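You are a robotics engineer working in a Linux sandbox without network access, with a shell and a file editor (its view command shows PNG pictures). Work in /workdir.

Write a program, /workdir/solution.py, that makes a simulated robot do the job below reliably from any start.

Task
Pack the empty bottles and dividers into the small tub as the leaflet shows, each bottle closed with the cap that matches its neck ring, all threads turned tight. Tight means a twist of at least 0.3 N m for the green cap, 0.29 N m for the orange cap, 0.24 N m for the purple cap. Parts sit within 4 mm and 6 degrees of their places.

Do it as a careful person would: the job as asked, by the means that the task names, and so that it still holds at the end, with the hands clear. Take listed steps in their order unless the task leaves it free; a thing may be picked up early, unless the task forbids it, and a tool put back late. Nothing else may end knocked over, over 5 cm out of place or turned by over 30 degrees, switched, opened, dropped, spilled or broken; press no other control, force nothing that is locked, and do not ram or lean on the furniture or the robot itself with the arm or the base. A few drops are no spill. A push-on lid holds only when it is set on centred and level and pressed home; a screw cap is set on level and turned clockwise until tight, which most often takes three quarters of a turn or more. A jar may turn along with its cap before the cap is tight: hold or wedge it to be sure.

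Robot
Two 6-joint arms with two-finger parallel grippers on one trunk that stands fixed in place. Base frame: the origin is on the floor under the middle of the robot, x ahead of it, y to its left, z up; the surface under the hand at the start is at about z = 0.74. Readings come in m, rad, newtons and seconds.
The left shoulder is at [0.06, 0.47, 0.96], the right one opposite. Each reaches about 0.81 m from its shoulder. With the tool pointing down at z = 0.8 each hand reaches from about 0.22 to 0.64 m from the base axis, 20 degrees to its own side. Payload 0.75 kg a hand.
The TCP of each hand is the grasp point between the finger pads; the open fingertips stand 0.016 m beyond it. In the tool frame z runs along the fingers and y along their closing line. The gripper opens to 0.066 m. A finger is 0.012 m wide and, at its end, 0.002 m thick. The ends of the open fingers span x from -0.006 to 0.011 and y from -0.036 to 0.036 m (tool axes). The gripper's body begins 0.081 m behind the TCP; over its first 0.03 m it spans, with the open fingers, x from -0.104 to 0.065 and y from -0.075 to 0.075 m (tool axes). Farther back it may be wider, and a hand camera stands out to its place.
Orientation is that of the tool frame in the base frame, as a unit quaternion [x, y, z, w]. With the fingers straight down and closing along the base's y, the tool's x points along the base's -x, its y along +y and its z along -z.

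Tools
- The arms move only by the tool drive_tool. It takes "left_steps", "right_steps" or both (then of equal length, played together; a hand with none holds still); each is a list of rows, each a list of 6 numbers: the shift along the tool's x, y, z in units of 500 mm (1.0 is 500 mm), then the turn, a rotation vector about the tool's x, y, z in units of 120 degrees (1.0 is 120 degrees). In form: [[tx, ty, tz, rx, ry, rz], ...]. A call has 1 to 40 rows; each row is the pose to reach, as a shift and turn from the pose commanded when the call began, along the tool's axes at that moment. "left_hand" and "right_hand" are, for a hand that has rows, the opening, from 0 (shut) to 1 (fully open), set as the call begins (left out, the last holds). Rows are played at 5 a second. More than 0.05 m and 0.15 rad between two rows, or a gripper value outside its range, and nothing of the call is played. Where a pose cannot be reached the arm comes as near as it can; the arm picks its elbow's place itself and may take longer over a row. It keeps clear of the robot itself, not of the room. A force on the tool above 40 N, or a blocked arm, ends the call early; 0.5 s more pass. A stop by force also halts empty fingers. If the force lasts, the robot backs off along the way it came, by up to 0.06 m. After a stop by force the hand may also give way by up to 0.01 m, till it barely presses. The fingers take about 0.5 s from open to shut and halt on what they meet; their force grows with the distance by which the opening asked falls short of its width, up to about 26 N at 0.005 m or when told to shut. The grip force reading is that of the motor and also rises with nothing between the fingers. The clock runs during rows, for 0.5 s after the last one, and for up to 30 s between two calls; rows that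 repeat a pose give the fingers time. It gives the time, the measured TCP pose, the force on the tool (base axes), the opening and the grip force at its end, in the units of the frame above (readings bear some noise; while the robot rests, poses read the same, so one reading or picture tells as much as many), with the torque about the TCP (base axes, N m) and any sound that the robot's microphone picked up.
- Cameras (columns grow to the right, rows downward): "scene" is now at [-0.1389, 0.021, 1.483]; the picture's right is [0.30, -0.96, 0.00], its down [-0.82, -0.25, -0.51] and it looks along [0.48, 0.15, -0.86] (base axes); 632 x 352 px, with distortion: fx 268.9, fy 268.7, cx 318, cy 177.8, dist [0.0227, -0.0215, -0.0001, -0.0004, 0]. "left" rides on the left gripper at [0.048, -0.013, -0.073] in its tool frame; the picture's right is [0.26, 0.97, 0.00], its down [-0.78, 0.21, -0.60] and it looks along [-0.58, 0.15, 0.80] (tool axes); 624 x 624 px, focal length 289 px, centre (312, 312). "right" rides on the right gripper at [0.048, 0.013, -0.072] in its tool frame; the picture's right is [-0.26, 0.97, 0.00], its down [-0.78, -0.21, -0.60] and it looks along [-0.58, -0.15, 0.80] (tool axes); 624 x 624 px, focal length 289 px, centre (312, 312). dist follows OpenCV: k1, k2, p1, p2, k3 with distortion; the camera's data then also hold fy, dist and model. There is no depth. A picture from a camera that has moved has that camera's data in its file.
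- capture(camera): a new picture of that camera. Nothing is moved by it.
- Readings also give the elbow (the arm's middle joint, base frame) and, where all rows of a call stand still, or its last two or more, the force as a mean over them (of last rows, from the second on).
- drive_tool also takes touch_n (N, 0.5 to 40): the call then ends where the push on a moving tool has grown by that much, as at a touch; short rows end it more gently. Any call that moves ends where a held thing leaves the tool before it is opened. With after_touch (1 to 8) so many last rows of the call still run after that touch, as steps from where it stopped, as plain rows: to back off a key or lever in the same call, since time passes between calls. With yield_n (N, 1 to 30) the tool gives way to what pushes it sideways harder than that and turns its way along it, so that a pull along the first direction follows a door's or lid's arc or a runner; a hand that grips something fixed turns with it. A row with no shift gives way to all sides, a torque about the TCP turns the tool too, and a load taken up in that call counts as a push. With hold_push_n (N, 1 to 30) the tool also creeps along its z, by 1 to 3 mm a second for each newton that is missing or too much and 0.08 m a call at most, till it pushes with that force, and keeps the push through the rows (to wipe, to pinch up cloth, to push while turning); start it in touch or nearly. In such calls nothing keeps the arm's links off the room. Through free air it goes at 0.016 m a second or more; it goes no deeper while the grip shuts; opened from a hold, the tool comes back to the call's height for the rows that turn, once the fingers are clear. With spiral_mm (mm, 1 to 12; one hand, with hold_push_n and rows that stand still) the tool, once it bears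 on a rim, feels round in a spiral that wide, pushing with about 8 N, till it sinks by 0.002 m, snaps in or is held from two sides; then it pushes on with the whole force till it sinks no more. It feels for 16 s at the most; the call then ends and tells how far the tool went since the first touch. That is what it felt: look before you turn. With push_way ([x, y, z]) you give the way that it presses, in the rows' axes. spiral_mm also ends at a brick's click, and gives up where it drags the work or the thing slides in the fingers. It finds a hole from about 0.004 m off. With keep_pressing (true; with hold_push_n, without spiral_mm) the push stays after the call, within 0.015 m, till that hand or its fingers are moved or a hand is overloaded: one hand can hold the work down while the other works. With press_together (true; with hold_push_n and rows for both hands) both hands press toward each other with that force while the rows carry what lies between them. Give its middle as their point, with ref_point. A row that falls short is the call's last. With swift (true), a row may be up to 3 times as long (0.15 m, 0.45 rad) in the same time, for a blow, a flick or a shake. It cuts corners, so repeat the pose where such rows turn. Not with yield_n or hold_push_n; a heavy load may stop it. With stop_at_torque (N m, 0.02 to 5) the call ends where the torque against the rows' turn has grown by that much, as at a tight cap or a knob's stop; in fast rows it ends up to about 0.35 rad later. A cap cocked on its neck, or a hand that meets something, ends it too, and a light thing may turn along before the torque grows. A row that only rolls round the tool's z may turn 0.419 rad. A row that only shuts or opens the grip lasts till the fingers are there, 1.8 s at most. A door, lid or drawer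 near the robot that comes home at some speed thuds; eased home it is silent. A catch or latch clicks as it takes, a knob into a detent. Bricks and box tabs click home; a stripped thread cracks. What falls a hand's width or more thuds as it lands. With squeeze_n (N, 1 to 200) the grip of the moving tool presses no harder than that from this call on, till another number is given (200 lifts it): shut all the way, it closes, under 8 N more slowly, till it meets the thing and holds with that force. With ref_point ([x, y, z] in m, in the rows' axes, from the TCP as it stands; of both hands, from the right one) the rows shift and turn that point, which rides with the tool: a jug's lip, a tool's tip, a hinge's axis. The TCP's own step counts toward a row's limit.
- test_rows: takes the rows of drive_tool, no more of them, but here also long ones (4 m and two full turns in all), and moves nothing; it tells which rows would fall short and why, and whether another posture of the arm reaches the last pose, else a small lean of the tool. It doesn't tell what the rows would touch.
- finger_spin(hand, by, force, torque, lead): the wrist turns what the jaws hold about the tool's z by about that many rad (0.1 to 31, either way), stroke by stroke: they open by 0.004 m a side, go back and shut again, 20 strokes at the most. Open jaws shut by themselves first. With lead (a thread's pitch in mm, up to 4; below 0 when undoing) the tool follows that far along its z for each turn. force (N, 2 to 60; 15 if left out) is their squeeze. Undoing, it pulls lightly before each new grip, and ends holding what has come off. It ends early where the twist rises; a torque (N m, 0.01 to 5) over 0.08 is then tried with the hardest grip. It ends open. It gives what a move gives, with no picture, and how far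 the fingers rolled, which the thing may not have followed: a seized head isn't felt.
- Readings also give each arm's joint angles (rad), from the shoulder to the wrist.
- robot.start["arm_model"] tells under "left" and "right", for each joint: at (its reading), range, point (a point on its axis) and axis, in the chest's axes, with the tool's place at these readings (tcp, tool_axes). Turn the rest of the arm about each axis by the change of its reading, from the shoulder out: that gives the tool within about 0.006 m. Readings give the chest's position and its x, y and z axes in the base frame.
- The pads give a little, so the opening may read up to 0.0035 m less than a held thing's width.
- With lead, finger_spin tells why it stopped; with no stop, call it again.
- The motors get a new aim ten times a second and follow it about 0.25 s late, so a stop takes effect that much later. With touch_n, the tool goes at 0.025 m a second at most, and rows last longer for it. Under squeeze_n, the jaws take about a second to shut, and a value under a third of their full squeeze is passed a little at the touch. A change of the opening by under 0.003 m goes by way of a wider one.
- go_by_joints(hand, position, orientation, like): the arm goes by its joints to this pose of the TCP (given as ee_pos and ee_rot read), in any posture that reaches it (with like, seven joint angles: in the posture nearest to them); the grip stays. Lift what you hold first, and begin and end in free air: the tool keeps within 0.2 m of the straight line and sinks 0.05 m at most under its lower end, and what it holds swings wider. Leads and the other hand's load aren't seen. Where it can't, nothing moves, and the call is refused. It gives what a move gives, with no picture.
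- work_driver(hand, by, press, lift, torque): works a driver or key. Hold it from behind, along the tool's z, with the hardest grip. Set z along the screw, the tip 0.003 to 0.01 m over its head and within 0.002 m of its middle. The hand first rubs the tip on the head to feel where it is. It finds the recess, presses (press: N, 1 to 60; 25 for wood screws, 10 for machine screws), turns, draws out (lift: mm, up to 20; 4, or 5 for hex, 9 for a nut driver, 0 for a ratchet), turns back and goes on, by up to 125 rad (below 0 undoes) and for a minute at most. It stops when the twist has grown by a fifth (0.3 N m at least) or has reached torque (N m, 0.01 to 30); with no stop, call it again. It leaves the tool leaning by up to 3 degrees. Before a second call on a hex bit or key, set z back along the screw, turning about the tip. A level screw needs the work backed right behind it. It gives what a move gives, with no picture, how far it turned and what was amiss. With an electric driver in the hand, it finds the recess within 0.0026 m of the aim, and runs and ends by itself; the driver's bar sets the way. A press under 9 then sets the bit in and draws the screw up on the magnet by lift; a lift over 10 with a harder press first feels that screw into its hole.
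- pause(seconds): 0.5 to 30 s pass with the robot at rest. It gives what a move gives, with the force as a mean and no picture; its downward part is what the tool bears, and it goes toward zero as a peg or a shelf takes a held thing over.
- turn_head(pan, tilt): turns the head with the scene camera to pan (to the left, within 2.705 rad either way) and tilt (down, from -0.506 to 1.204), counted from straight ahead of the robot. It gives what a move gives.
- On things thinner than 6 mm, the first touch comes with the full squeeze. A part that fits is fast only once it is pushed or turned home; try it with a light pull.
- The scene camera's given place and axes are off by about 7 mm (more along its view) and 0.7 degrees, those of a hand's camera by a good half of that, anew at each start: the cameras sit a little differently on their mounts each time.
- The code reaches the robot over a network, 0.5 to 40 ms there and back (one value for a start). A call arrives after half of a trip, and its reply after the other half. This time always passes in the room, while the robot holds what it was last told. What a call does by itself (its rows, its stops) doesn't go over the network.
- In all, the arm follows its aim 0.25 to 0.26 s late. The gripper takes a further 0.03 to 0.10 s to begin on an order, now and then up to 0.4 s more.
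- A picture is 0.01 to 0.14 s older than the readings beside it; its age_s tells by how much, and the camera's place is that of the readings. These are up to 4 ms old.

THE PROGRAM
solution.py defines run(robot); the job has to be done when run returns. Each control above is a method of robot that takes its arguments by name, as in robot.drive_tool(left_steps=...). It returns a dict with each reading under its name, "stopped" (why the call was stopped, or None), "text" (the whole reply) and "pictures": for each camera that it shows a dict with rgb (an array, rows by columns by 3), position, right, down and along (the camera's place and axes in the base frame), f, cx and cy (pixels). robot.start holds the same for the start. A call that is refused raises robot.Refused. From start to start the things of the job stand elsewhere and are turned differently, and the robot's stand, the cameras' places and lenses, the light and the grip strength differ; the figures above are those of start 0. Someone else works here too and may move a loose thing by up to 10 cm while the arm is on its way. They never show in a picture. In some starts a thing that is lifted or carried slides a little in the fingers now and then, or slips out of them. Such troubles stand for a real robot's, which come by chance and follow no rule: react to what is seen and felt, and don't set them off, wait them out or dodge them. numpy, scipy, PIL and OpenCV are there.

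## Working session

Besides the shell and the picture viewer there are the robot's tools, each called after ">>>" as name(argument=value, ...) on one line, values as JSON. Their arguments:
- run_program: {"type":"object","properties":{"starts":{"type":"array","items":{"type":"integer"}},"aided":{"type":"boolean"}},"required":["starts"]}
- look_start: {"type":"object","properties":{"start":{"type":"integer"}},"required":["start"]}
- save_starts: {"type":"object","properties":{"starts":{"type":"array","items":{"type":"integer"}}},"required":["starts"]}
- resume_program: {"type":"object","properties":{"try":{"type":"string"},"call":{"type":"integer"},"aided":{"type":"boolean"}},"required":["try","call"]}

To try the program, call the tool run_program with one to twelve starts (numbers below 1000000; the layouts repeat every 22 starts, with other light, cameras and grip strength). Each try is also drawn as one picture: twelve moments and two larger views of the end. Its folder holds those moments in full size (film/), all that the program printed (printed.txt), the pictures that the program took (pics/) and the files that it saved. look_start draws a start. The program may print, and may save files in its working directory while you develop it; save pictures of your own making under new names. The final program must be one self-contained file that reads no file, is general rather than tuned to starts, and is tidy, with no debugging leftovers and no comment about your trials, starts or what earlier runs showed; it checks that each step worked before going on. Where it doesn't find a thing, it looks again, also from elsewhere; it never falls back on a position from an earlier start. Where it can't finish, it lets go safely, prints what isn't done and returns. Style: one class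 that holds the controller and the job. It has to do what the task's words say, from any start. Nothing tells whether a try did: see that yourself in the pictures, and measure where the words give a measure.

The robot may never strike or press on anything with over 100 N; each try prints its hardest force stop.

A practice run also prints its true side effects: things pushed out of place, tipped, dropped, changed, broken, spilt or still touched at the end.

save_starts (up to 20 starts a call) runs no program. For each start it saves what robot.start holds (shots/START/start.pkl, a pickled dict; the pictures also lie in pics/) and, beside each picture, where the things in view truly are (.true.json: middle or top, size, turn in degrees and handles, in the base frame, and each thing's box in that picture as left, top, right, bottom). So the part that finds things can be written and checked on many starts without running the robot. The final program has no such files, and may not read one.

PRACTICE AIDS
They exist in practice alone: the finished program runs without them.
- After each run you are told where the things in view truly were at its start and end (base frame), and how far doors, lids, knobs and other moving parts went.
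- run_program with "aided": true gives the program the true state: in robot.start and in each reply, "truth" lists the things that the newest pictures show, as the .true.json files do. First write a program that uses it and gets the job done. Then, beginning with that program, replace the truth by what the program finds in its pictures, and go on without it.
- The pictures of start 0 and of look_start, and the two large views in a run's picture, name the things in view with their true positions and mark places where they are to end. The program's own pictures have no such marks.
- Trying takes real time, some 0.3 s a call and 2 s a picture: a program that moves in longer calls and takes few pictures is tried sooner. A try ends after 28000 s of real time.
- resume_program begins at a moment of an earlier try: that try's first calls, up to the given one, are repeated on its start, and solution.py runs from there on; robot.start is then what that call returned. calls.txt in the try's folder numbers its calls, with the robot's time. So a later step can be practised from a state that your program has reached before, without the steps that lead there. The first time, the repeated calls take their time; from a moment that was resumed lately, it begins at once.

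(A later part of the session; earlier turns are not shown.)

View /workdir/v/scenes0.png

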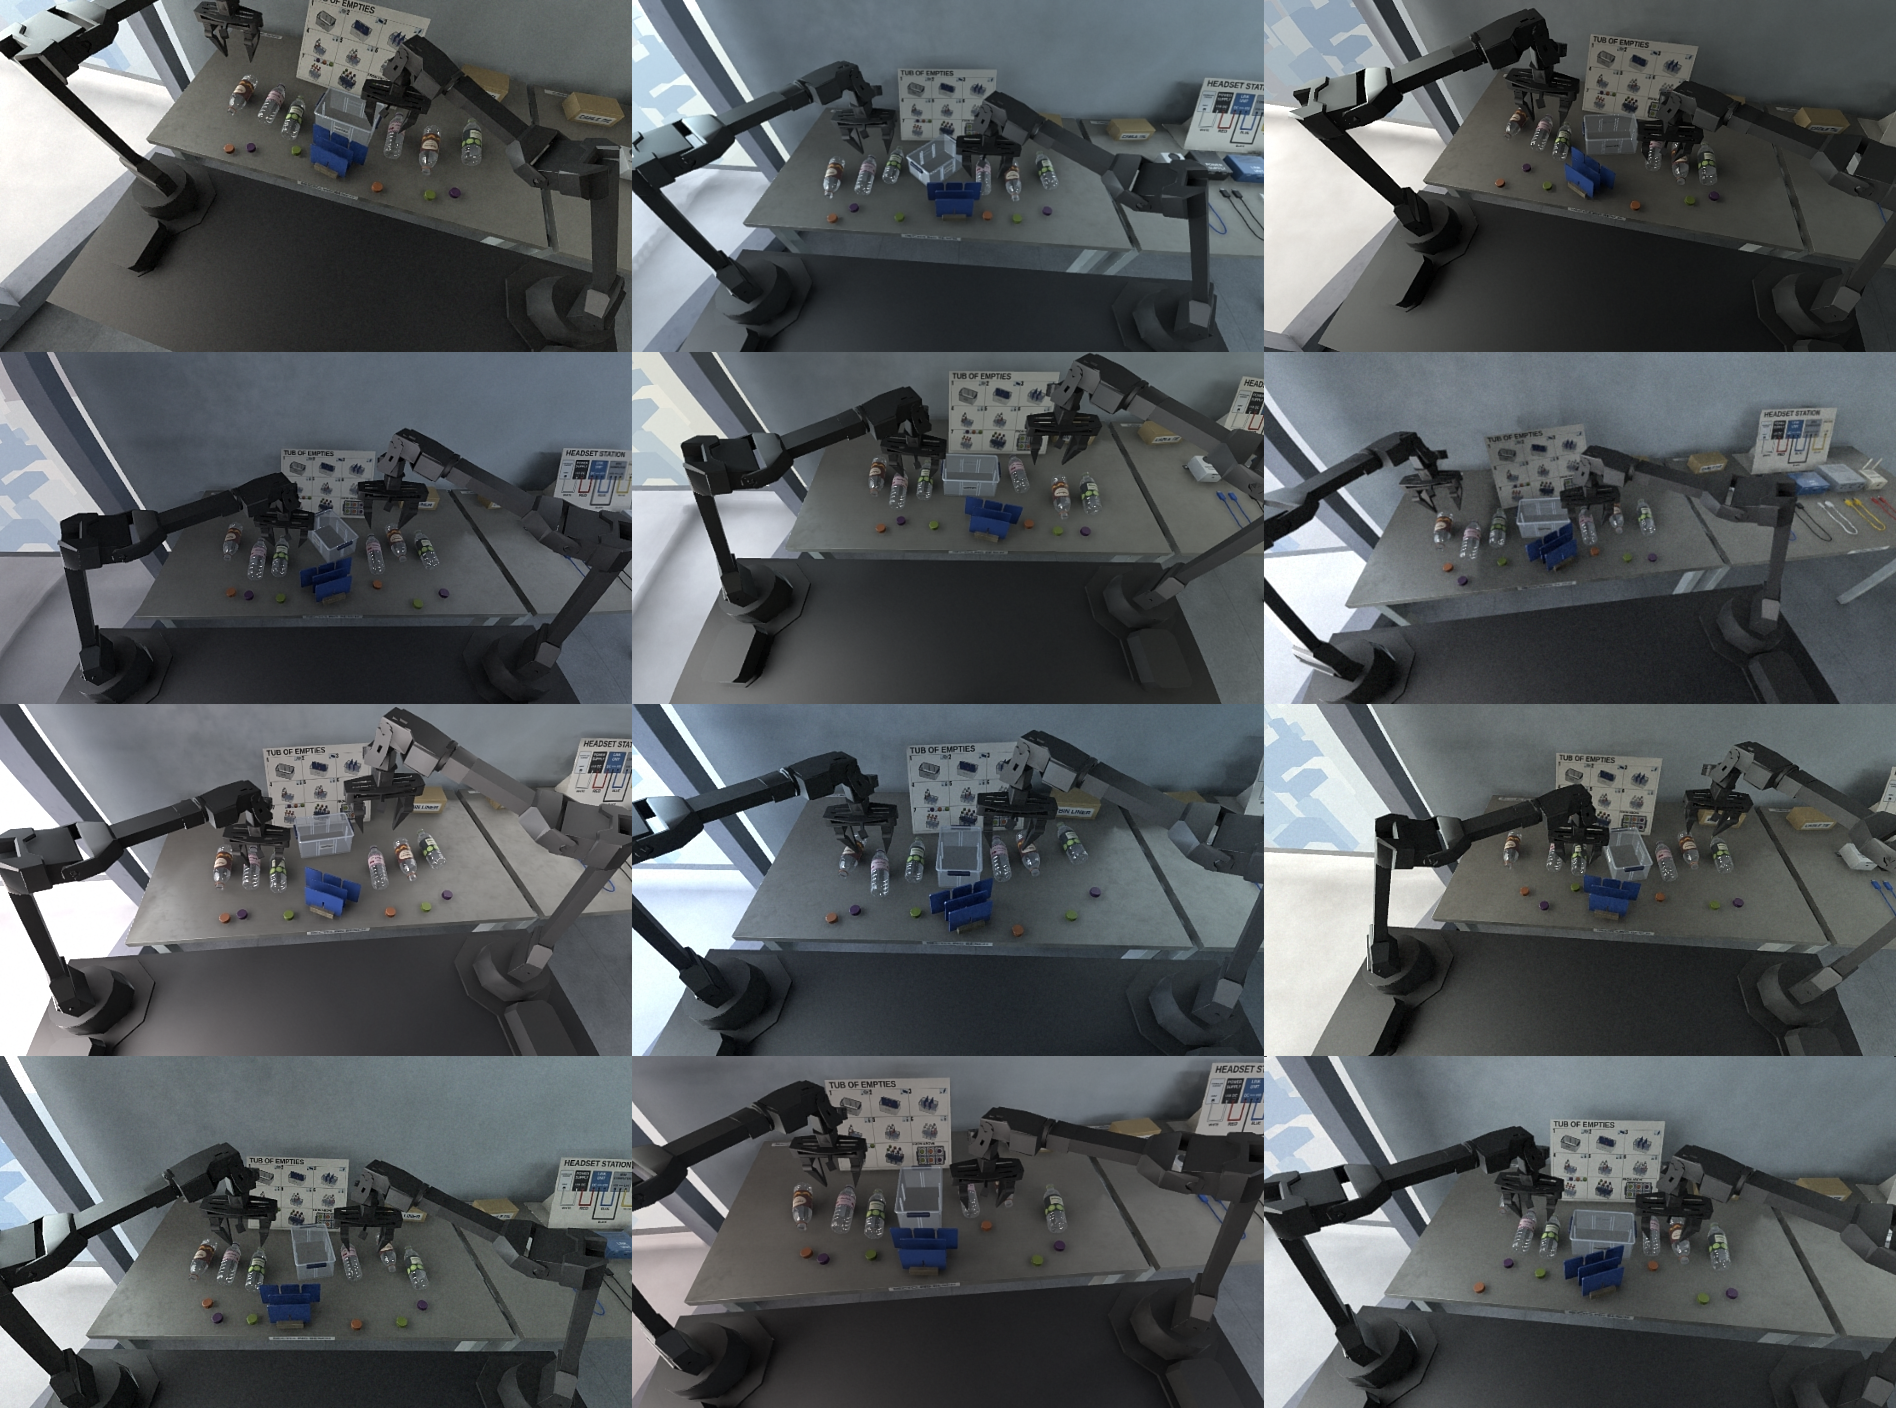

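```bash
cd /workdir; cat > tr.py <<'E'
import json
def truth(s):
    th={}
    for c in ['scene','left','right']:
        for t in json.load(open(f'/workdir/shots/{s}/pics/000_{c}.true.json'))['things']:
            th[(t['name'],tuple(t['centre']))]=t
    return list(th.values())
E
python3 -c "
from tr import *
for s in range(24):
    T=truth(s)
    tub=[t for t in T if 'tub' in t['name']][0]; ld=[t for t in T if 'long' in t['name']][0]
    b=sorted([t for t in T if 'bottle' in t['name']],key=lambda t:-t['centre'][1])
    c=sorted([t for t in T if 'cap' in t['name']],key=lambda t:-t['centre'][1])
    print(s,'tub',tub['centre'][:2],tub['yaw'],'ld',ld['centre'][:2],ld['yaw'],'|',' '.join('%s(%.2f,%.2f,%d)'%(t['name'][6],*t['centre'][:2],t['yaw']) for t in b),'|',''.join(t['name'][0] for t in c), 'x %.2f-%.2f'%(min(t['centre'][0] for t in c),max(t['centre'][0] for t in c)))
"
```

```text
0 tub [0.526, 0.101] 82.0 ld [0.393, 0.102] -103.0 | p(0.53,0.51,-90) c(0.53,0.38,90) l(0.49,0.29,95) c(0.52,-0.07,90) p(0.48,-0.19,-92) l(0.57,-0.32,89) | opgogp x 0.30-0.36
1 tub [0.621, 0.108] 138.0 ld [0.458, 0.032] -85.0 | p(0.52,0.50,-80) c(0.55,0.38,95) l(0.61,0.28,89) c(0.58,-0.08,89) p(0.56,-0.19,-89) l(0.63,-0.32,95) | opgogp x 0.35-0.43
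2 tub [0.587, 0.053] 104.0 ld [0.4, 0.092] -118.0 | p(0.60,0.45,-97) c(0.57,0.33,90) l(0.54,0.23,94) c(0.56,-0.13,88) p(0.51,-0.22,-89) l(0.54,-0.32,90) | opgogp x 0.30-0.40
3 tub [0.587, -0.052] 30.0 ld [0.391, -0.031] -72.0 | p(0.57,0.35,-88) c(0.49,0.23,92) l(0.50,0.14,90) c(0.51,-0.23,89) p(0.56,-0.33,-89) l(0.53,-0.43,90) | opgogp x 0.29-0.37
4 tub [0.56, -0.077] -92.0 ld [0.386, -0.147] -104.0 | p(0.57,0.28,-88) c(0.52,0.19,90) l(0.56,0.09,88) c(0.60,-0.27,95) p(0.47,-0.41,-96) l(0.50,-0.53,83) | opgogp x 0.34-0.37
5 tub [0.587, 0.043] -93.0 ld [0.448, 0.025] -61.0 | p(0.58,0.45,-83) c(0.53,0.33,92) l(0.58,0.23,91) c(0.55,-0.12,91) p(0.58,-0.25,-93) l(0.57,-0.37,84) | opgogp x 0.35-0.42
6 tub [0.645, -0.084] 96.0 ld [0.394, -0.09] -117.0 | p(0.52,0.29,-89) c(0.52,0.18,91) l(0.50,0.09,93) c(0.49,-0.27,86) p(0.52,-0.38,-91) l(0.57,-0.49,94) | opgogp x 0.31-0.36
7 tub [0.548, -0.003] 179.0 ld [0.376, -0.011] -70.0 | p(0.56,0.37,-94) c(0.50,0.26,100) l(0.56,0.14,90) c(0.57,-0.14,93) p(0.59,-0.24,-85) l(0.65,-0.39,99) | opgogp x 0.29-0.44
8 tub [0.56, -0.108] 13.0 ld [0.387, -0.052] -97.0 | p(0.57,0.34,-85) c(0.58,0.16,89) l(0.57,0.07,92) c(0.56,-0.27,95) p(0.62,-0.37,-87) l(0.62,-0.49,89) | opgogp x 0.33-0.42
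9 tub [0.574, 0.025] 9.0 ld [0.373, 0.09] -88.0 | p(0.54,0.43,-92) c(0.53,0.33,91) l(0.51,0.22,91) c(0.56,-0.12,97) p(0.59,-0.27,-88) l(0.52,-0.35,90) | opgogp x 0.29-0.37
10 tub [0.553, 0.05] -4.0 ld [0.378, 0.041] -96.0 | p(0.56,0.44,-79) c(0.55,0.30,88) l(0.52,0.20,89) c(0.58,-0.11,93) p(0.61,-0.23,-89) l(0.49,-0.38,82) | opgogp x 0.31-0.45
11 tub [0.523, 0.006] -90.0 ld [0.395, 0.026] -66.0 | p(0.70,0.38,-94) c(0.54,0.27,90) l(0.52,0.18,92) c(0.57,-0.16,87) p(0.54,-0.26,-87) l(0.53,-0.38,85) | opgogp x 0.30-0.43
12 tub [0.563, 0.12] -93.0 ld [0.384, 0.046] -82.0 | p(0.46,0.49,-80) c(0.49,0.39,91) l(0.56,0.28,90) c(0.54,-0.06,90) p(0.55,-0.19,-86) l(0.51,-0.30,86) | opgogp x 0.30-0.36
13 tub [0.499, 0.002] -103.0 ld [0.345, -0.013] -82.0 | p(0.56,0.39,-96) c(0.45,0.29,89) l(0.46,0.19,94) c(0.45,-0.18,90) p(0.51,-0.27,-90) l(0.48,-0.36,92) | opgogp x 0.26-0.31
14 tub [0.609, -0.039] -86.0 ld [0.443, -0.117] -79.0 | p(0.60,0.33,-91) c(0.58,0.23,90) l(0.62,0.14,92) c(0.59,-0.22,92) p(0.59,-0.31,-92) l(0.66,-0.43,93) | opgogp x 0.36-0.43
15 tub [0.504, -0.045] -92.0 ld [0.349, -0.088] -88.0 | p(0.47,0.34,-84) c(0.49,0.24,90) l(0.49,0.14,88) c(0.48,-0.23,89) p(0.40,-0.34,-100) l(0.47,-0.45,80) | opgogp x 0.27-0.36
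16 tub [0.568, 0.117] 178.0 ld [0.369, 0.126] -89.0 | p(0.62,0.49,-95) c(0.54,0.38,94) l(0.54,0.27,90) c(0.60,-0.07,100) p(0.54,-0.18,-90) l(0.56,-0.28,92) | opgogp x 0.33-0.41
17 tub [0.576, 0.094] -20.0 ld [0.415, 0.173] -90.0 | p(0.51,0.51,-78) c(0.47,0.35,96) l(0.55,0.26,91) c(0.56,-0.08,94) p(0.51,-0.17,-93) l(0.55,-0.30,92) | opgogp x 0.31-0.40
18 tub [0.61, 0.092] -84.0 ld [0.457, 0.084] -81.0 | p(0.75,0.41,-99) c(0.55,0.39,89) l(0.57,0.29,88) c(0.57,-0.08,92) p(0.58,-0.17,-92) l(0.57,-0.27,87) | opgogp x 0.35-0.44
19 tub [0.593, -0.091] -155.0 ld [0.382, -0.104] -64.0 | p(0.58,0.30,-88) c(0.53,0.18,87) l(0.54,0.08,90) c(0.58,-0.27,94) p(0.50,-0.39,-92) l(0.49,-0.51,81) | opgogp x 0.32-0.37
20 tub [0.564, 0.056] 96.0 ld [0.418, 0.092] -96.0 | p(0.65,0.48,-98) c(0.51,0.34,91) l(0.52,0.24,92) c(0.52,-0.12,89) p(0.60,-0.22,-87) l(0.57,-0.33,94) | opgogp x 0.32-0.37
21 tub [0.539, -0.043] -63.0 ld [0.364, -0.026] -120.0 | p(0.51,0.34,-85) c(0.47,0.23,91) l(0.48,0.14,93) c(0.52,-0.23,91) p(0.43,-0.34,-92) l(0.44,-0.44,83) | opgogp x 0.24-0.34
22 tub [0.526, 0.101] 82.0 ld [0.393, 0.101] -103.0 | p(0.53,0.51,-90) c(0.53,0.38,90) l(0.49,0.29,95) c(0.52,-0.07,90) p(0.48,-0.19,-92) l(0.57,-0.32,89) | opgogp x 0.30-0.36
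23 tub [0.621, 0.108] 138.0 ld [0.458, 0.032] -85.0 | p(0.52,0.50,-80) c(0.55,0.38,95) l(0.61,0.28,89) c(0.58,-0.08,89) p(0.56,-0.19,-89) l(0.63,-0.32,95) | opgogp x 0.35-0.43
```

View /workdir/v/scenes1.png

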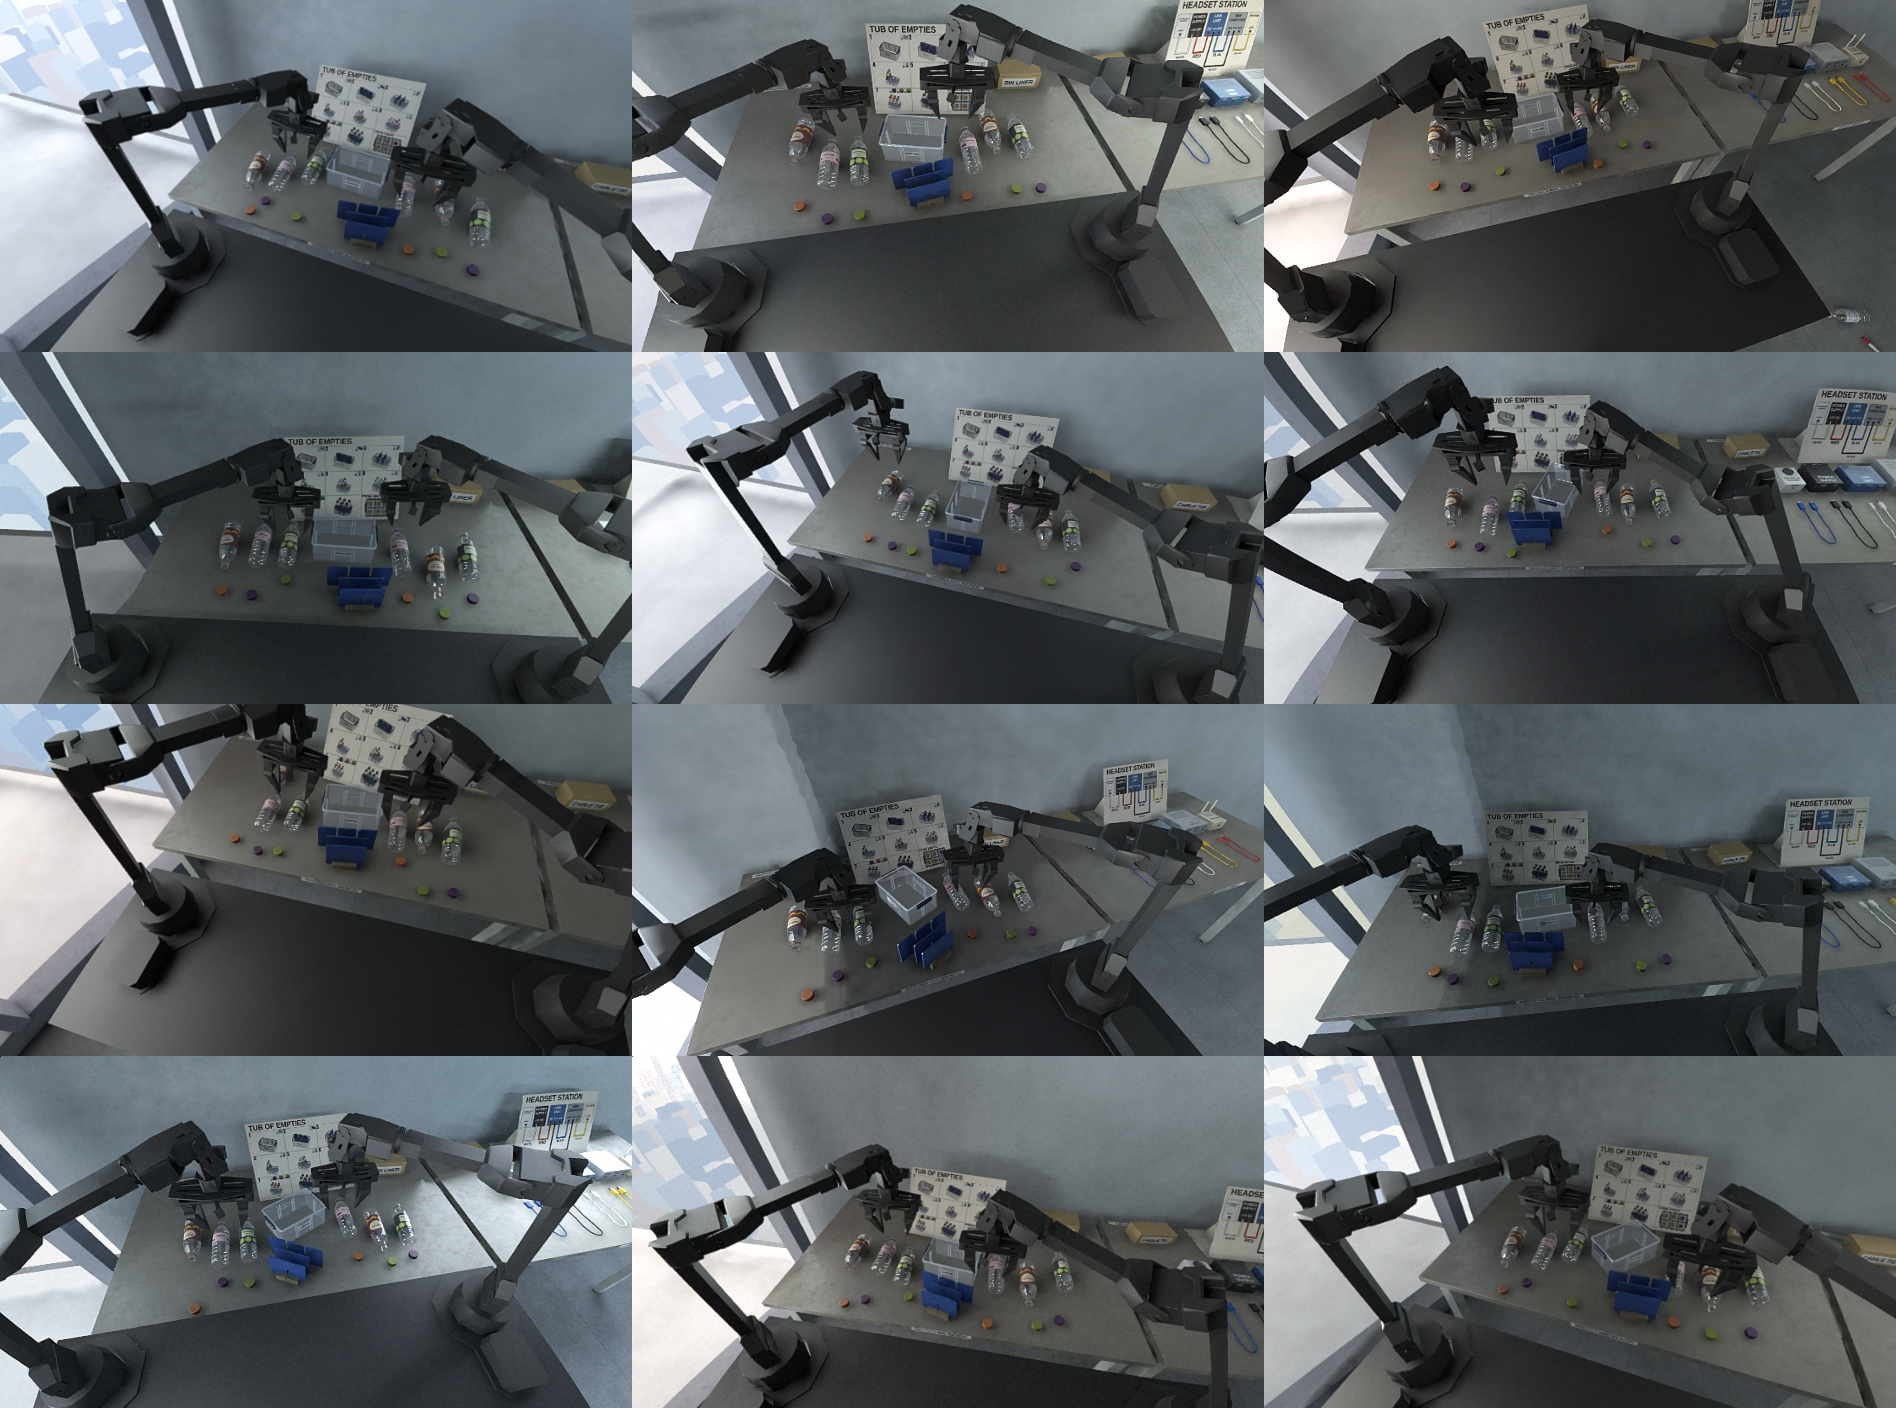

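```bash
cd /workdir; cat > solution.py <<'E'
import numpy as np, pickle
from scipy.spatial.transform import Rotation as Rot
DOWN=np.array([[-1,0,0],[0,1,0],[0,0,-1.]])
def ori(yaw=0,pitch=0):
    return Rot.from_euler('z',yaw,degrees=True).as_matrix()@Rot.from_euler('y',-pitch,degrees=True).as_matrix()@DOWN
def run(robot):
    s=robot.start
    cmd={h:(np.array(s[h+'_ee_pos']),Rot.from_quat(s[h+'_ee_rot']).as_matrix()) for h in('left','right')}
    def move(h,p,R,**k):
        p0,R0=cmd[h]; d=R0.T@(np.array(p)-p0); rv=Rot.from_matrix(R0.T@R).as_rotvec()
        n=int(max(np.linalg.norm(d)/0.03,np.linalg.norm(rv)/0.12))+1
        rows=[list(d*(i+1)/n/0.5)+list(rv*(i+1)/n/np.radians(120)) for i in range(n)]
        rows+= [rows[-1]]*2
        r=robot.drive_tool(**{h+'_steps':rows},**k)
        cmd[h]=(np.array(p),R)
        print('CMD',p,Rot.from_matrix(R).as_quat().round(3)); print(r['text'], list(r['pictures']))
        return r
    move('left',[0.35,0.40,1.05],ori())
    move('right',[0.45,0.03,1.05],ori(0,20))
    r=robot.capture(camera='right'); print(r.keys(), r['text'])
    move('right',[0.58,0.08,1.0],ori(10,35))
    r=robot.capture(camera='right')
    move('right',[0.64,0.10,0.97],ori(10,35))
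    r=robot.capture(camera='right')
    move('right',[0.66,0.04,0.90],ori(10,35))
    r=robot.capture(camera='right')
    move('right',[0.60,0.08,1.0],ori(10,35))
    move('right',[0.66,0.15,0.93],ori(10,35))
    r=robot.capture(camera='right')
    move('right',[0.45,0.03,1.05],ori(0,20))
    move('right',[0.35,-0.3,1.05],ori())
    r=robot.turn_head(pan=0.1,tilt=0.8); print(r['text'],list(r['pictures']))
    r=robot.capture(camera='scene')
    print(r.get('truth'))
E
```

```text
(no output)
```

>>> run_program(starts=[0], aided=true)

```text
start 0: the program ran to its end; ended at 15 s after 16 calls; force stops 0; side effects: none; picture: runs/004_start0/film.png
truly, at the start (base frame, m): small tub middle [0.526, 0.101, 0.785], turned 82.0 degrees; long divider middle [0.393, 0.102, 0.796], turned -103.0 degrees; short divider middle [0.323, 0.117, 0.796], turned -103.0 degrees; short divider middle [0.358, 0.11, 0.796], turned -103.0 degrees; small lime bottle middle [0.494, 0.287, 0.767], turned 95.0 degrees; small lime bottle middle [0.571, -0.322, 0.767], turned 89.0 degrees; small peach bottle middle [0.483, -0.188, 0.767], turned -92.0 degrees; small peach bottle middle [0.53, 0.51, 0.767], turned -90.0 degrees; small cherry bottle middle [0.533, 0.383, 0.767], turned 90.0 degrees; small cherry bottle middle [0.522, -0.071, 0.767], turned 90.0 degrees; green cap middle [0.326, -0.209, 0.747], turned -88.0 degrees; green cap middle [0.363, 0.238, 0.747], turned -87.0 degrees; orange cap middle [0.303, 0.454, 0.747], turned -90.0 degrees; orange cap middle [0.306, -0.049, 0.747], turned -93.0 degrees; purple cap middle [0.358, -0.283, 0.747], turned -91.0 degrees; purple cap middle [0.329, 0.388, 0.747], turned -91.0 degrees
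truly, at the end (base frame, m): small tub middle [0.526, 0.101, 0.785], turned 82.0 degrees; long divider middle [0.393, 0.102, 0.796], turned -103.0 degrees; short divider middle [0.323, 0.117, 0.796], turned -103.0 degrees; short divider middle [0.358, 0.11, 0.796], turned -103.0 degrees; small lime bottle middle [0.494, 0.287, 0.767], turned 95.0 degrees; small lime bottle middle [0.571, -0.322, 0.767], turned 89.0 degrees; small peach bottle middle [0.483, -0.188, 0.767], turned -92.0 degrees; small peach bottle middle [0.53, 0.51, 0.767], turned -90.0 degrees; small cherry bottle middle [0.533, 0.383, 0.767], turned 90.0 degrees; small cherry bottle middle [0.522, -0.071, 0.767], turned 90.0 degrees; green cap middle [0.326, -0.209, 0.747], turned -88.0 degrees; green cap middle [0.363, 0.238, 0.747], turned -87.0 degrees; orange cap middle [0.303, 0.454, 0.747], turned -90.0 degrees; orange cap middle [0.306, -0.049, 0.747], turned -93.0 degrees; purple cap middle [0.358, -0.283, 0.747], turned -91.0 degrees; purple cap middle [0.329, 0.388, 0.747], turned -91.0 degrees
.0371, -0.4818, 1.2651]
chest position: [0.0, 0.0001, 0.9601]
chest axes: [[1.0, 0.0, 0.0], [0.0, 1.0, 0.0], [0.0, 0.0, 1.0]]
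head pan, tilt: [0.099, 0.801] []
[{'name': 'small tub', 'centre': [0.526, 0.101, 0.785], 'size': [0.221, 0.132, 0.09], 'yaw': 82.0, 'tilt': 0, 'foot_top_z': [0.74, 0.83]}, {'name': 'long divider', 'centre': [0.393, 0.102, 0.796], 'size': [0.189, 0.004, 0.096], 'yaw': -103.0, 'tilt': 0, 'foot_top_z': [0.748, 0.844]}, {'name': 'short divider', 'centre': [0.323, 0.117, 0.796], 'size': [0.124, 0.004, 0.096], 'yaw': -103.0, 'tilt': 0, 'foot_top_z': [0.748, 0.844]}, {'name': 'short divider', 'centre': [0.358, 0.11, 0.796], 'size': [0.124, 0.004, 0.096], 'yaw': -103.0, 'tilt': 0, 'foot_top_z': [0.748, 0.844]}, {'name': 'small lime bottle', 'centre': [0.494, 0.287, 0.767], 'size': [0.056, 0.056, 0.188], 'yaw': 95.0, 'tilt': 90, 'foot_top_z': [0.733, 0.801]}, {'name': 'small lime bottle', 'centre': [0.571, -0.322, 0.767], 'size': [0.056, 0.056, 0.188], 'yaw': 89.0, 'tilt': 90, 'foot_top_z': [0.733, 0.801]}, {'name': 'small peach bottle', 'centre': [0.483, -0.188, 0.767], 'size': [0.056, 0.056, 0.188], 'yaw': -92.0, 'tilt': 90, 'foot_top_z': [0.733, 0.801]}, {'name': 'small peach bottle', 'centre': [0.53, 0.51, 0.767], 'size': [0.056, 0.056, 0.188], 'yaw': -90.0, 'tilt': 90, 'foot_top_z': [0.733, 0.801]}, {'name': 'small cherry bottle', 'centre': [0.533, 0.383, 0.767], 'size': [0.056, 0.056, 0.188], 'yaw': 90.0, 'tilt': 90, 'foot_top_z': [0.733, 0.801]}, {'name': 'small cherry bottle', 'centre': [0.522, -0.071, 0.767], 'size': [0.056, 0.056, 0.188], 'yaw': 90.0, 'tilt': 90, 'foot_top_z': [0.733, 0.801]}, {'name': 'green cap', 'centre': [0.326, -0.209, 0.747], 'size': [0.031, 0.031, 0.015], 'yaw': -88.0, 'tilt': 0, 'foot_top_z': [0.74, 0.755]}, {'name': 'green cap', 'centre': [0.363, 0.238, 0.747], 'size': [0.031, 0.031, 0.015], 'yaw': -87.0, 'tilt': 0, 'foot_top_z': [0.74, 0.755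]}, {'name': 'orange cap', 'centre': [0.303, 0.454, 0.747], 'size': [0.031, 0.031, 0.015], 'yaw': -90.0, 'tilt': 0, 'foot_top_z': [0.74, 0.755]}, {'name': 'orange cap', 'centre': [0.306, -0.049, 0.747], 'size': [0.031, 0.031, 0.015], 'yaw': -93.0, 'tilt': 0, 'foot_top_z': [0.74, 0.755]}, {'name': 'purple cap', 'centre': [0.358, -0.283, 0.747], 'size': [0.031, 0.031, 0.015], 'yaw': -91.0, 'tilt': 0, 'foot_top_z': [0.74, 0.755]}, {'name': 'purple cap', 'centre': [0.329, 0.388, 0.747], 'size': [0.031, 0.031, 0.015], 'yaw': -91.0, 'tilt': 0, 'foot_top_z': [0.74, 0.755]}]
```

```bash
cd /workdir; ls runs/004_start0 runs/004_start0/pics; cat runs/004_start0/calls.txt | cut -c1-200; grep -v -E "chest|head|elbow" runs/004_start0/printed.txt | head -90 | cut -c1-200
```

```text
runs/004_start0:
calls.txt
film
film.png
pics
printed.txt
solution.py

runs/004_start0/pics:
000_left.json
000_left.png
000_right.json
000_right.png
000_scene.json
000_scene.png
003_right.json
003_right.png
005_right.json
005_right.png
007_right.json
007_right.png
010_right.json
010_right.png
013_right.json
013_right.png
018_scene.json
018_scene.png
1 1.4 s drive_tool
2 2.4 s drive_tool
3 2.4 s capture
4 3.1 s drive_tool
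5 3.1 s capture
6 4.0 s drive_tool
7 4.0 s capture
8 5.8 s drive_tool
9 5.8 s capture
10 7.8 s drive_tool
11 8.7 s drive_tool
12 8.8 s capture
13 9.9 s drive_tool
14 13.4 s drive_tool
15 14.6 s turn_head
16 14.6 s capture
CMD [0.35, 0.4, 1.05] [0. 1. 0. 0.]
clock: 1.4
left_ee_pos: [0.3515, 0.401, 1.0474]
left_ee_rot: [0.001, 1.0, 0.002, -0.007]
left_force: [11.7, -2.0, 5.1]
left_mean force: [11.51, -2.58, 4.84]
left_ft_torque: [0.19, 0.36, 0.0]
left_gripper_width: 0.066
left_grip_force: 0.1
left_joint angles: [0.234, -0.185, 0.0, 1.819, 0.0, 1.524, 0.23]
right_ee_pos: [0.3531, -0.0167, 0.9777]
right_ee_rot: [-0.001, 1.0, -0.007, -0.005]
right_force: [-7.5, -10.7, -4.7]
right_mean force: [-7.71, -11.56, -5.07]
right_ft_torque: [0.24, -0.23, -0.03]
right_gripper_width: 0.066
right_grip_force: 0.1
right_joint angles: [0.997, 0.737, 0.0, 0.717, 0.002, 1.707, 0.995]
left joints allow a turn about the tool's z of: [3.142, -2.793]
CMD [0.45, 0.03, 1.05] [0.    0.985 0.    0.174]
clock: 2.4
left_ee_pos: [0.3514, 0.4009, 1.0473]
left_ee_rot: [0.001, 1.0, 0.002, -0.006]
left_force: [11.6, -2.2, 4.1]
left_ft_torque: [0.18, 0.33, -0.07]
left_gripper_width: 0.066
left_grip_force: 0.0
left_joint angles: [0.234, -0.185, 0.0, 1.819, 0.0, 1.522, 0.23]
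right_ee_pos: [0.3783, -0.0042, 1.0023]
right_ee_rot: [0.002, 0.999, 0.001, 0.045]
right_force: [-10.4, -17.3, -6.5]
right_ft_torque: [0.35, -0.12, 0.01]
right_gripper_width: 0.066
right_grip_force: 0.0
right_joint angles: [0.998, 0.888, 0.0, 0.349, -0.077, 1.854, 0.977]
right hand out of reach, approached as far as the arm can: row 2 (row 2: the arm is stretched; short by 0.016 m and 0.052 rad)
right joints allow a turn about the tool's z of: [2.094, -4.014]
dict_keys(['stopped', 'text', 'taken', 'truth', 'pictures']) taken
CMD [0.58, 0.08, 1.0] [-0.083  0.95   0.026  0.3  ]
clock: 3.1
left_ee_pos: [0.3513, 0.4009, 1.0473]
left_ee_rot: [0.001, 1.0, 0.002, -0.006]
left_force: [10.7, -1.9, 3.6]
left_ft_torque: [0.19, 0.29, -0.05]
left_gripper_width: 0.066
left_grip_force: 0.1
left_joint angles: [0.234, -0.187, 0.0, 1.819, 0.0, 1.522, 0.23]
right_ee_pos: [0.3848, 0.0003, 0.9958]
right_ee_rot: [-0.007, 0.998, 0.003, 0.055]
right_force: [-4.9, -8.0, 0.1]
right_ft_torque: [0.15, 0.04, 0.02]
right_gripper_width: 0.066
right_grip_force: 0.1
right_joint angles: [0.997, 0.948, 0.0, 0.255, -0.091, 1.871, 0.951]
right hand out of reach, approached as far as the arm can: row 1 (row 1: the arm is stretched; short by 0.018 m and 0.035 rad)
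right joints allow a turn about the tool's z of: [2.094, -4.014]
CMD [0.64, 0.1, 0.97] [-0.083  0.95   0.026  0.3  ]
clock: 4.0
left_ee_pos: [0.3512, 0.4009, 1.0472]
left_ee_rot: [0.001, 1.0, 0.002, -0.006]
left_force: [9.7, -2.2, 3.5]
left_ft_torque: [0.15, 0.34, 0.0]
left_gripper_width: 0.066
left_grip_force: 0.0
left_joint angles: [0.234, -0.187, 0.0, 1.82, 0.0, 1.522, 0.23]
right_ee_pos: [0.3912, 0.0012, 0.9773]
right_ee_rot: [-0.007, 0.999, -0.003, 0.054]
right_force: [6.9, 11.5, 2.8]
right_ft_torque: [-0.26, 0.17, -0.05]
right_gripper_width: 0.066
right_grip_force: 0.1
right_joint angles: [0.99, 0.948, 0.0, 0.321, -0.094, 1.817, 0.949]
right hand out of reach, approached as far as the arm can: row 1 (row 1: the arm is stretched; short by 0.012 m and 0.0 rad)
right joints allow a turn about the tool's z of: [2.094, -4.014]
CMD [0.66, 0.04, 0.9] [-0.083  0.95   0.026  0.3  ]
clock: 5.8
left_ee_pos: [0.351, 0.4008, 1.0472]
left_ee_rot: [0.001, 1.0, 0.002, -0.006]
left_force: [9.6, -1.9, 2.5]
left_mean force: [9.36, -1.94, 3.03]
left_ft_torque: [0.09, 0.28, 0.01]
left_gripper_width: 0.066
left_grip_force: 0.0
left_joint angles: [0.234, -0.187, 0.0, 1.82, 0.0, 1.522, 0.23]
right_ee_pos: [0.3651, -0.0626, 0.9052]
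right_ee_rot: [-0.009, 0.999, -0.008, 0.049]
right_force: [11.5, 18.5, -0.2]
right_mean force: [10.48, 16.35, -0.24]
right_ft_torque: [-0.26, 0.24, 0.02]
right_gripper_width: 0.066
```

```bash
cd /workdir; cat > kin.py <<'E'
import numpy as np
from scipy.spatial.transform import Rotation as Rot
DOWN=np.array([[-1,0,0],[0,1,0],[0,0,-1.]])
def Rz(a): c,s=np.cos(a),np.sin(a); return np.array([[c,-s,0],[s,c,0],[0,0,1.]])
def Ry(a): c,s=np.cos(a),np.sin(a); return np.array([[c,0,s],[0,1.,0],[-s,0,c]])
def Rx(a): c,s=np.cos(a),np.sin(a); return np.array([[1.,0,0],[0,c,-s],[0,s,c]])
def poe(m,q,chest=np.array([0,0,0.96])):
    R=np.eye(3); t=np.zeros(3); pts=[]
    for i in range(7):
        a=np.array(m['axis'][i],float); p=np.array(m['point'][i])
        pts.append(R@p+t+chest)
        if not a.any(): continue
        Ri=Rot.from_rotvec(a/np.linalg.norm(a)*(q[i]-m['at'][i])).as_matrix()
        t=t+R@(p-Ri@p); R=R@Ri
    return R@np.array(m['tcp'])+t+chest, R@np.array(m['tool_axes']).T, pts
if __name__=='__main__':
    import pickle
    np.set_printoptions(precision=4,suppress=True)
    for s in (0,1,5):
        st=pickle.load(open(f'shots/{s}/start.pkl','rb'))
        for h in('left','right'):
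            m=st['arm_model'][h]
            p,R,pts=poe(m,np.zeros(7))
            print(s,h,p,R.round(3).tolist()); print(np.array(pts)[[3,4,5,6]].tolist())
            for i in (0,1,3,4,5,6):
                q=np.zeros(7);q[i]=0.1
                print('   ',i,Rot.from_matrix(poe(m,q)[1]@R.T).as_rotvec()*10,end='')
            print()
E
python3 kin.py | cut -c1-330
```

```text
0 left [0.1193 0.4699 1.7598] [[1.0, 0.001, -0.001], [-0.001, 1.0, 0.0], [0.001, -0.0, 1.0]]
[[0.1195224906502669, 0.469968025075592, 1.2599899533057617], [0.11948798247949127, 0.4700368001365933, 1.4600033880524734], [0.1194716734752645, 0.4700111298171075, 1.5599728287583765], [0.1194522135028116, 0.46995046009965125, 1.664777437151781]]
    0 [ 0. -0. -1.]    1 [-0.0001  1.     -0.    ]    3 [-0.0001  1.     -0.    ]    4 [ 0.0001  0.0001 -1.    ]    5 [-0.0001  1.      0.    ]    6 [ 0.0001 -0.     -1.    ]
0 right [ 0.1194 -0.47    1.7598] [[1.0, -0.001, -0.001], [0.001, 1.0, -0.0], [0.001, 0.0, 1.0]]
[[0.11955918691940429, -0.47001502304192205, 1.2599920549411394], [0.1194916260074467, -0.46997463189927036, 1.460010888564573], [0.11951063876803916, -0.4699964381042344, 1.5600414797005069], [0.11950399265426156, -0.46999016420661965, 1.6647580013982188]]
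    0 [ 0. -0.  1.]    1 [-0.  1.  0.]    3 [-0.  1. -0.]    4 [-0.0001  0.      1.    ]    5 [ 0.  1. -0.]    6 [-0.0001 -0.      1.    ]
1 left [0.1195 0.4699 1.7599] [[1.0, 0.001, -0.001], [-0.001, 1.0, -0.0], [0.001, 0.0, 1.0]]
[[0.11951392793469678, 0.470017318156439, 1.2600354347104108], [0.11954686612601412, 0.4699678230149302, 1.4600825703192633], [0.11951353232839723, 0.46998430888186565, 1.5600775132767655], [0.11953617916622764, 0.46997130319782365, 1.6648856203962672]]
    0 [ 0. -0. -1.]    1 [-0.0001  1.     -0.    ]    3 [-0.0001  1.     -0.    ]    4 [ 0.      0.0001 -1.    ]    5 [-0.0001  1.      0.    ]    6 [ 0.0001  0.     -1.    ]
1 right [ 0.1194 -0.47    1.7597] [[1.0, -0.001, -0.001], [0.001, 1.0, 0.0], [0.001, -0.0, 1.0]]
[[0.11954678570700084, -0.4699898968042169, 1.2599671985565921], [0.11955760953202677, -0.47003280489365523, 1.4600007408482303], [0.11951148171257048, -0.4699436098546509, 1.5600074902028078], [0.1195023817415945, -0.4699464401395883, 1.664719427961499]]
    0 [0. 0. 1.]    1 [-0.  1.  0.]    3 [-0.  1. -0.]    4 [-0.0001  0.      1.    ]    5 [-0.  1.  0.]    6 [0. 0. 1.]
5 left [0.1194 0.47   1.7599] [[1.0, 0.001, -0.001], [-0.001, 1.0, 0.0], [0.001, -0.0, 1.0]]
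[[0.11952943783496764, 0.47002576822794023, 1.2600074755186128], [0.11950666535586951, 0.4700539879478741, 1.4600598153826136], [0.11949867904189349, 0.47000285902696465, 1.5600589019887032], [0.11951696628791614, 0.4699957182735517, 1.664866533459824]]
    0 [ 0.  0. -1.]    1 [-0.  1. -0.]    3 [-0.  1. -0.]    4 [-0. -0. -1.]    5 [-0.  1. -0.]    6 [ 0.0001 -0.     -1.    ]
5 right [ 0.1195 -0.47    1.7597] [[1.0, -0.001, -0.001], [0.001, 1.0, 0.0], [0.001, -0.0, 1.0]]
[[0.11954162707244731, -0.4700396893116945, 1.259973820641609], [0.1195154873341937, -0.47001968944809136, 1.4600230868655055], [0.11955543020854253, -0.4699997038380094, 1.5599799675948591], [0.1195862538805551, -0.4699797558316401, 1.6646896073229103]]
    0 [-0. -0.  1.]    1 [-0.  1. -0.]    3 [-0.  1. -0.]    4 [-0. -0.  1.]    5 [-0.0001  1.     -0.    ]    6 [0. 0. 1.]
```

```bash
cd /workdir; cat > base.py <<'E'
import numpy as np, pickle, time
import cv2
from scipy.spatial.transform import Rotation as Rot
np.set_printoptions(precision=4,suppress=True,linewidth=200)
DOWN=np.array([[-1,0,0],[0,1,0],[0,0,-1.]])
def Rz(a): c,s=np.cos(a),np.sin(a); return np.array([[c,-s,0],[s,c,0],[0,0,1.]])
def Ry(a): c,s=np.cos(a),np.sin(a); return np.array([[c,0,s],[0,1.,0],[-s,0,c]])
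def Rx(a): c,s=np.cos(a),np.sin(a); return np.array([[1.,0,0],[0,c,-s],[0,s,c]])
rad=np.radians
SIDE={'left':1,'right':-1}
SH={h:np.array([0.06,0.47*s,0.96]) for h,s in SIDE.items()}
LO=np.array([-3.054,-1.815,0.035,-3.054,-1.8326,-3.054]); HI=np.array([3.054,1.2217,3.1067,3.054,2.199,3.054])
UP=np.hypot(0.0595,0.3); UA=np.arctan2(0.0595,0.3)
def fk(h,q,full=False):
    s=-SIDE[h]
    R1=Rz(s*q[0])@Ry(q[1]); e=SH[h]+R1@[0.0595,0,0.3]
    R2=R1@Ry(q[2]); w=e+R2@[0,0,0.3]
    R=R2@Rz(s*q[3])@Ry(q[4])@Rz(s*q[5]); p=w+R@[0,0,0.1998]
    return (p,R,e,w) if full else (p,R)
def ik(h,p,R):
    s=-SIDE[h]; w=np.array(p)-R[:,2]*0.1998-SH[h]
    r=np.hypot(w[0],w[1]); d=np.hypot(r,w[2])
    c=(d*d-UP**2-0.09)/(2*UP*0.3)
    if abs(c)>1: return []
    b=np.arccos(c); q1=np.arctan2(w[1],w[0])
    q2=np.arctan2(r,w[2])-np.arctan2(0.3*np.sin(b),UP+0.3*np.cos(b))-UA; q3=b+UA
    M=(Rz(q1)@Ry(q2+q3)).T@R
    out=[]
    for sg in(1,-1):
        q5=sg*np.arccos(np.clip(M[2,2],-1,1))
        q4=np.arctan2(sg*M[1,2],sg*M[0,2]); q6=np.arctan2(sg*M[2,1],-sg*M[2,0])
        q=np.array([s*q1,q2,q3,s*q4,q5,s*q6])
        if np.all(q>=LO) and np.all(q<=HI): out.append(q)
    return out
def ori(yaw=0,pitch=0,roll=0):
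    return Rz(rad(yaw))@Ry(-rad(pitch))@DOWN@Rz(rad(roll))
def rv(R): return Rot.from_matrix(R).as_rotvec()
def rm(v): return Rot.from_rotvec(v).as_matrix()
class Bot:
    def __init__(s,robot):
        s.robot=robot; s.r=robot.start
        s.cmd={h:s.pose(h) for h in SIDE}; s.log=[]; s.n=0
    def pose(s,h): return np.array(s.r[h+'_ee_pos']),Rot.from_quat(s.r[h+'_ee_rot']).as_matrix()
    def q(s,h): return np.delete(np.array(s.r[h+'_joint angles']),2)
    def rows(s,h,poses):
        p0,R0=s.cmd[h]
        return [list(R0.T@(p-p0)/0.5)+list(rv(R0.T@R)/rad(120)) for p,R in poses]
    def line(s,h,p,R,step=0.03,ang=0.12):
        p0,R0=s.cmd[h]; p=np.array(p,float); v=rv(R0.T@R)
        n=int(max(np.linalg.norm(p-p0)/step,np.linalg.norm(v)/ang))+1
        return [(p0+(p-p0)*(i+1)/n,R0@rm(v*(i+1)/n)) for i in range(n)]
    def play(s,h,poses,hold=2,grip=None,**k):
        poses=list(poses)+[poses[-1]]*hold
        while poses:
            part,poses=poses[:40],poses[40:]
            a={h+'_steps':s.rows(h,part)}
            if grip is not None: a[h+'_hand']=grip
            s.r=s.robot.drive_tool(**a,**k)
            s.cmd[h]=part[-1]
            s.show(h)
            if s.r['stopped'] or 'out of reach' in s.r['text']:
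                s.cmd[h]=s.pose(h); break
        return s.r
    def show(s,h):
        p,R=s.pose(h); pc,Rc=s.cmd[h]
        extra=[l for l in s.r['text'].split('\n') if not l.startswith(('left_','right_','chest','head','clock')) and 'joints allow' not in l]
        print(f"t={s.r['clock']} {h} p={p} dp={(p-pc)*1000} dr={np.degrees(rv(R@Rc.T)).round(1)} F={s.r[h+'_force']} T={s.r[h+'_ft_torque']} w={s.r[h+'_gripper_width']} gf={s.r[h+'_grip_force']}",s.r['stopped'] or '',*extra)
    def move(s,h,p,R=None,step=0.03,ang=0.12,**k):
        R=s.cmd[h][1] if R is None else R
        return s.play(h,s.line(h,p,R,step,ang),**k)
    def jmove(s,h,p,R,**k):
        q0=min(ik(h,*s.cmd[h]),key=lambda q:np.abs(q-s.q(h)).sum())
        q1=min(ik(h,p,R),key=lambda q:np.abs(q-q0).sum())
        n=1
        while True:
            P=[fk(h,q0+(q1-q0)*i/n) for i in range(n+1)]
            if all(np.linalg.norm(a[0]-b[0])<0.04 and np.linalg.norm(rv(a[1].T@b[1]))<0.14 for a,b in zip(P,P[1:])): break
            n+=1
        return s.play(h,P[1:],**k)
    def grip(s,h,g,n=3,**k): return s.play(h,[s.cmd[h]],hold=n-1,grip=g,**k)
    def cap(s,c,tag=''):
        r=s.robot.capture(camera=c); pic=r['pictures'][c]
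        s.n+=1
        s.log.append(dict(cam=c,tag=tag,pic=pic,r={k:v for k,v in s.r.items() if k not in('pictures','text','arm_model')},truth=r.get('truth'),cmd=dict(s.cmd)))
        return pic
    def save(s): pickle.dump(s.log,open('log.pkl','wb'))
E
cp base.py solution.py; cat >> solution.py <<'E'
def run(robot):
    b=Bot(robot)
    b.jmove('right',[0.3,-0.4,1.05],ori())
    for p,y,pi in [([0.55,0.2,1.05],-25,40),([0.62,0.17,1.02],-25,45),([0.66,0.2,1.0],-25,45),([0.67,0.12,0.98],-30,50),([0.66,0.1,0.92],-30,50),([0.66,0.2,0.92],-25,50),([0.55,0.2,1.05],-25,40)]:
        if not ik('left',p,ori(y,pi)): print('no',p); continue
        b.jmove('left',p,ori(y,pi)); b.cap('left')
    b.jmove('left',[0.3,0.5,1.05],ori())
    robot.turn_head(pan=0.1,tilt=0.8)
    b.cap('scene'); b.save()
E
```

```text
(no output)
```

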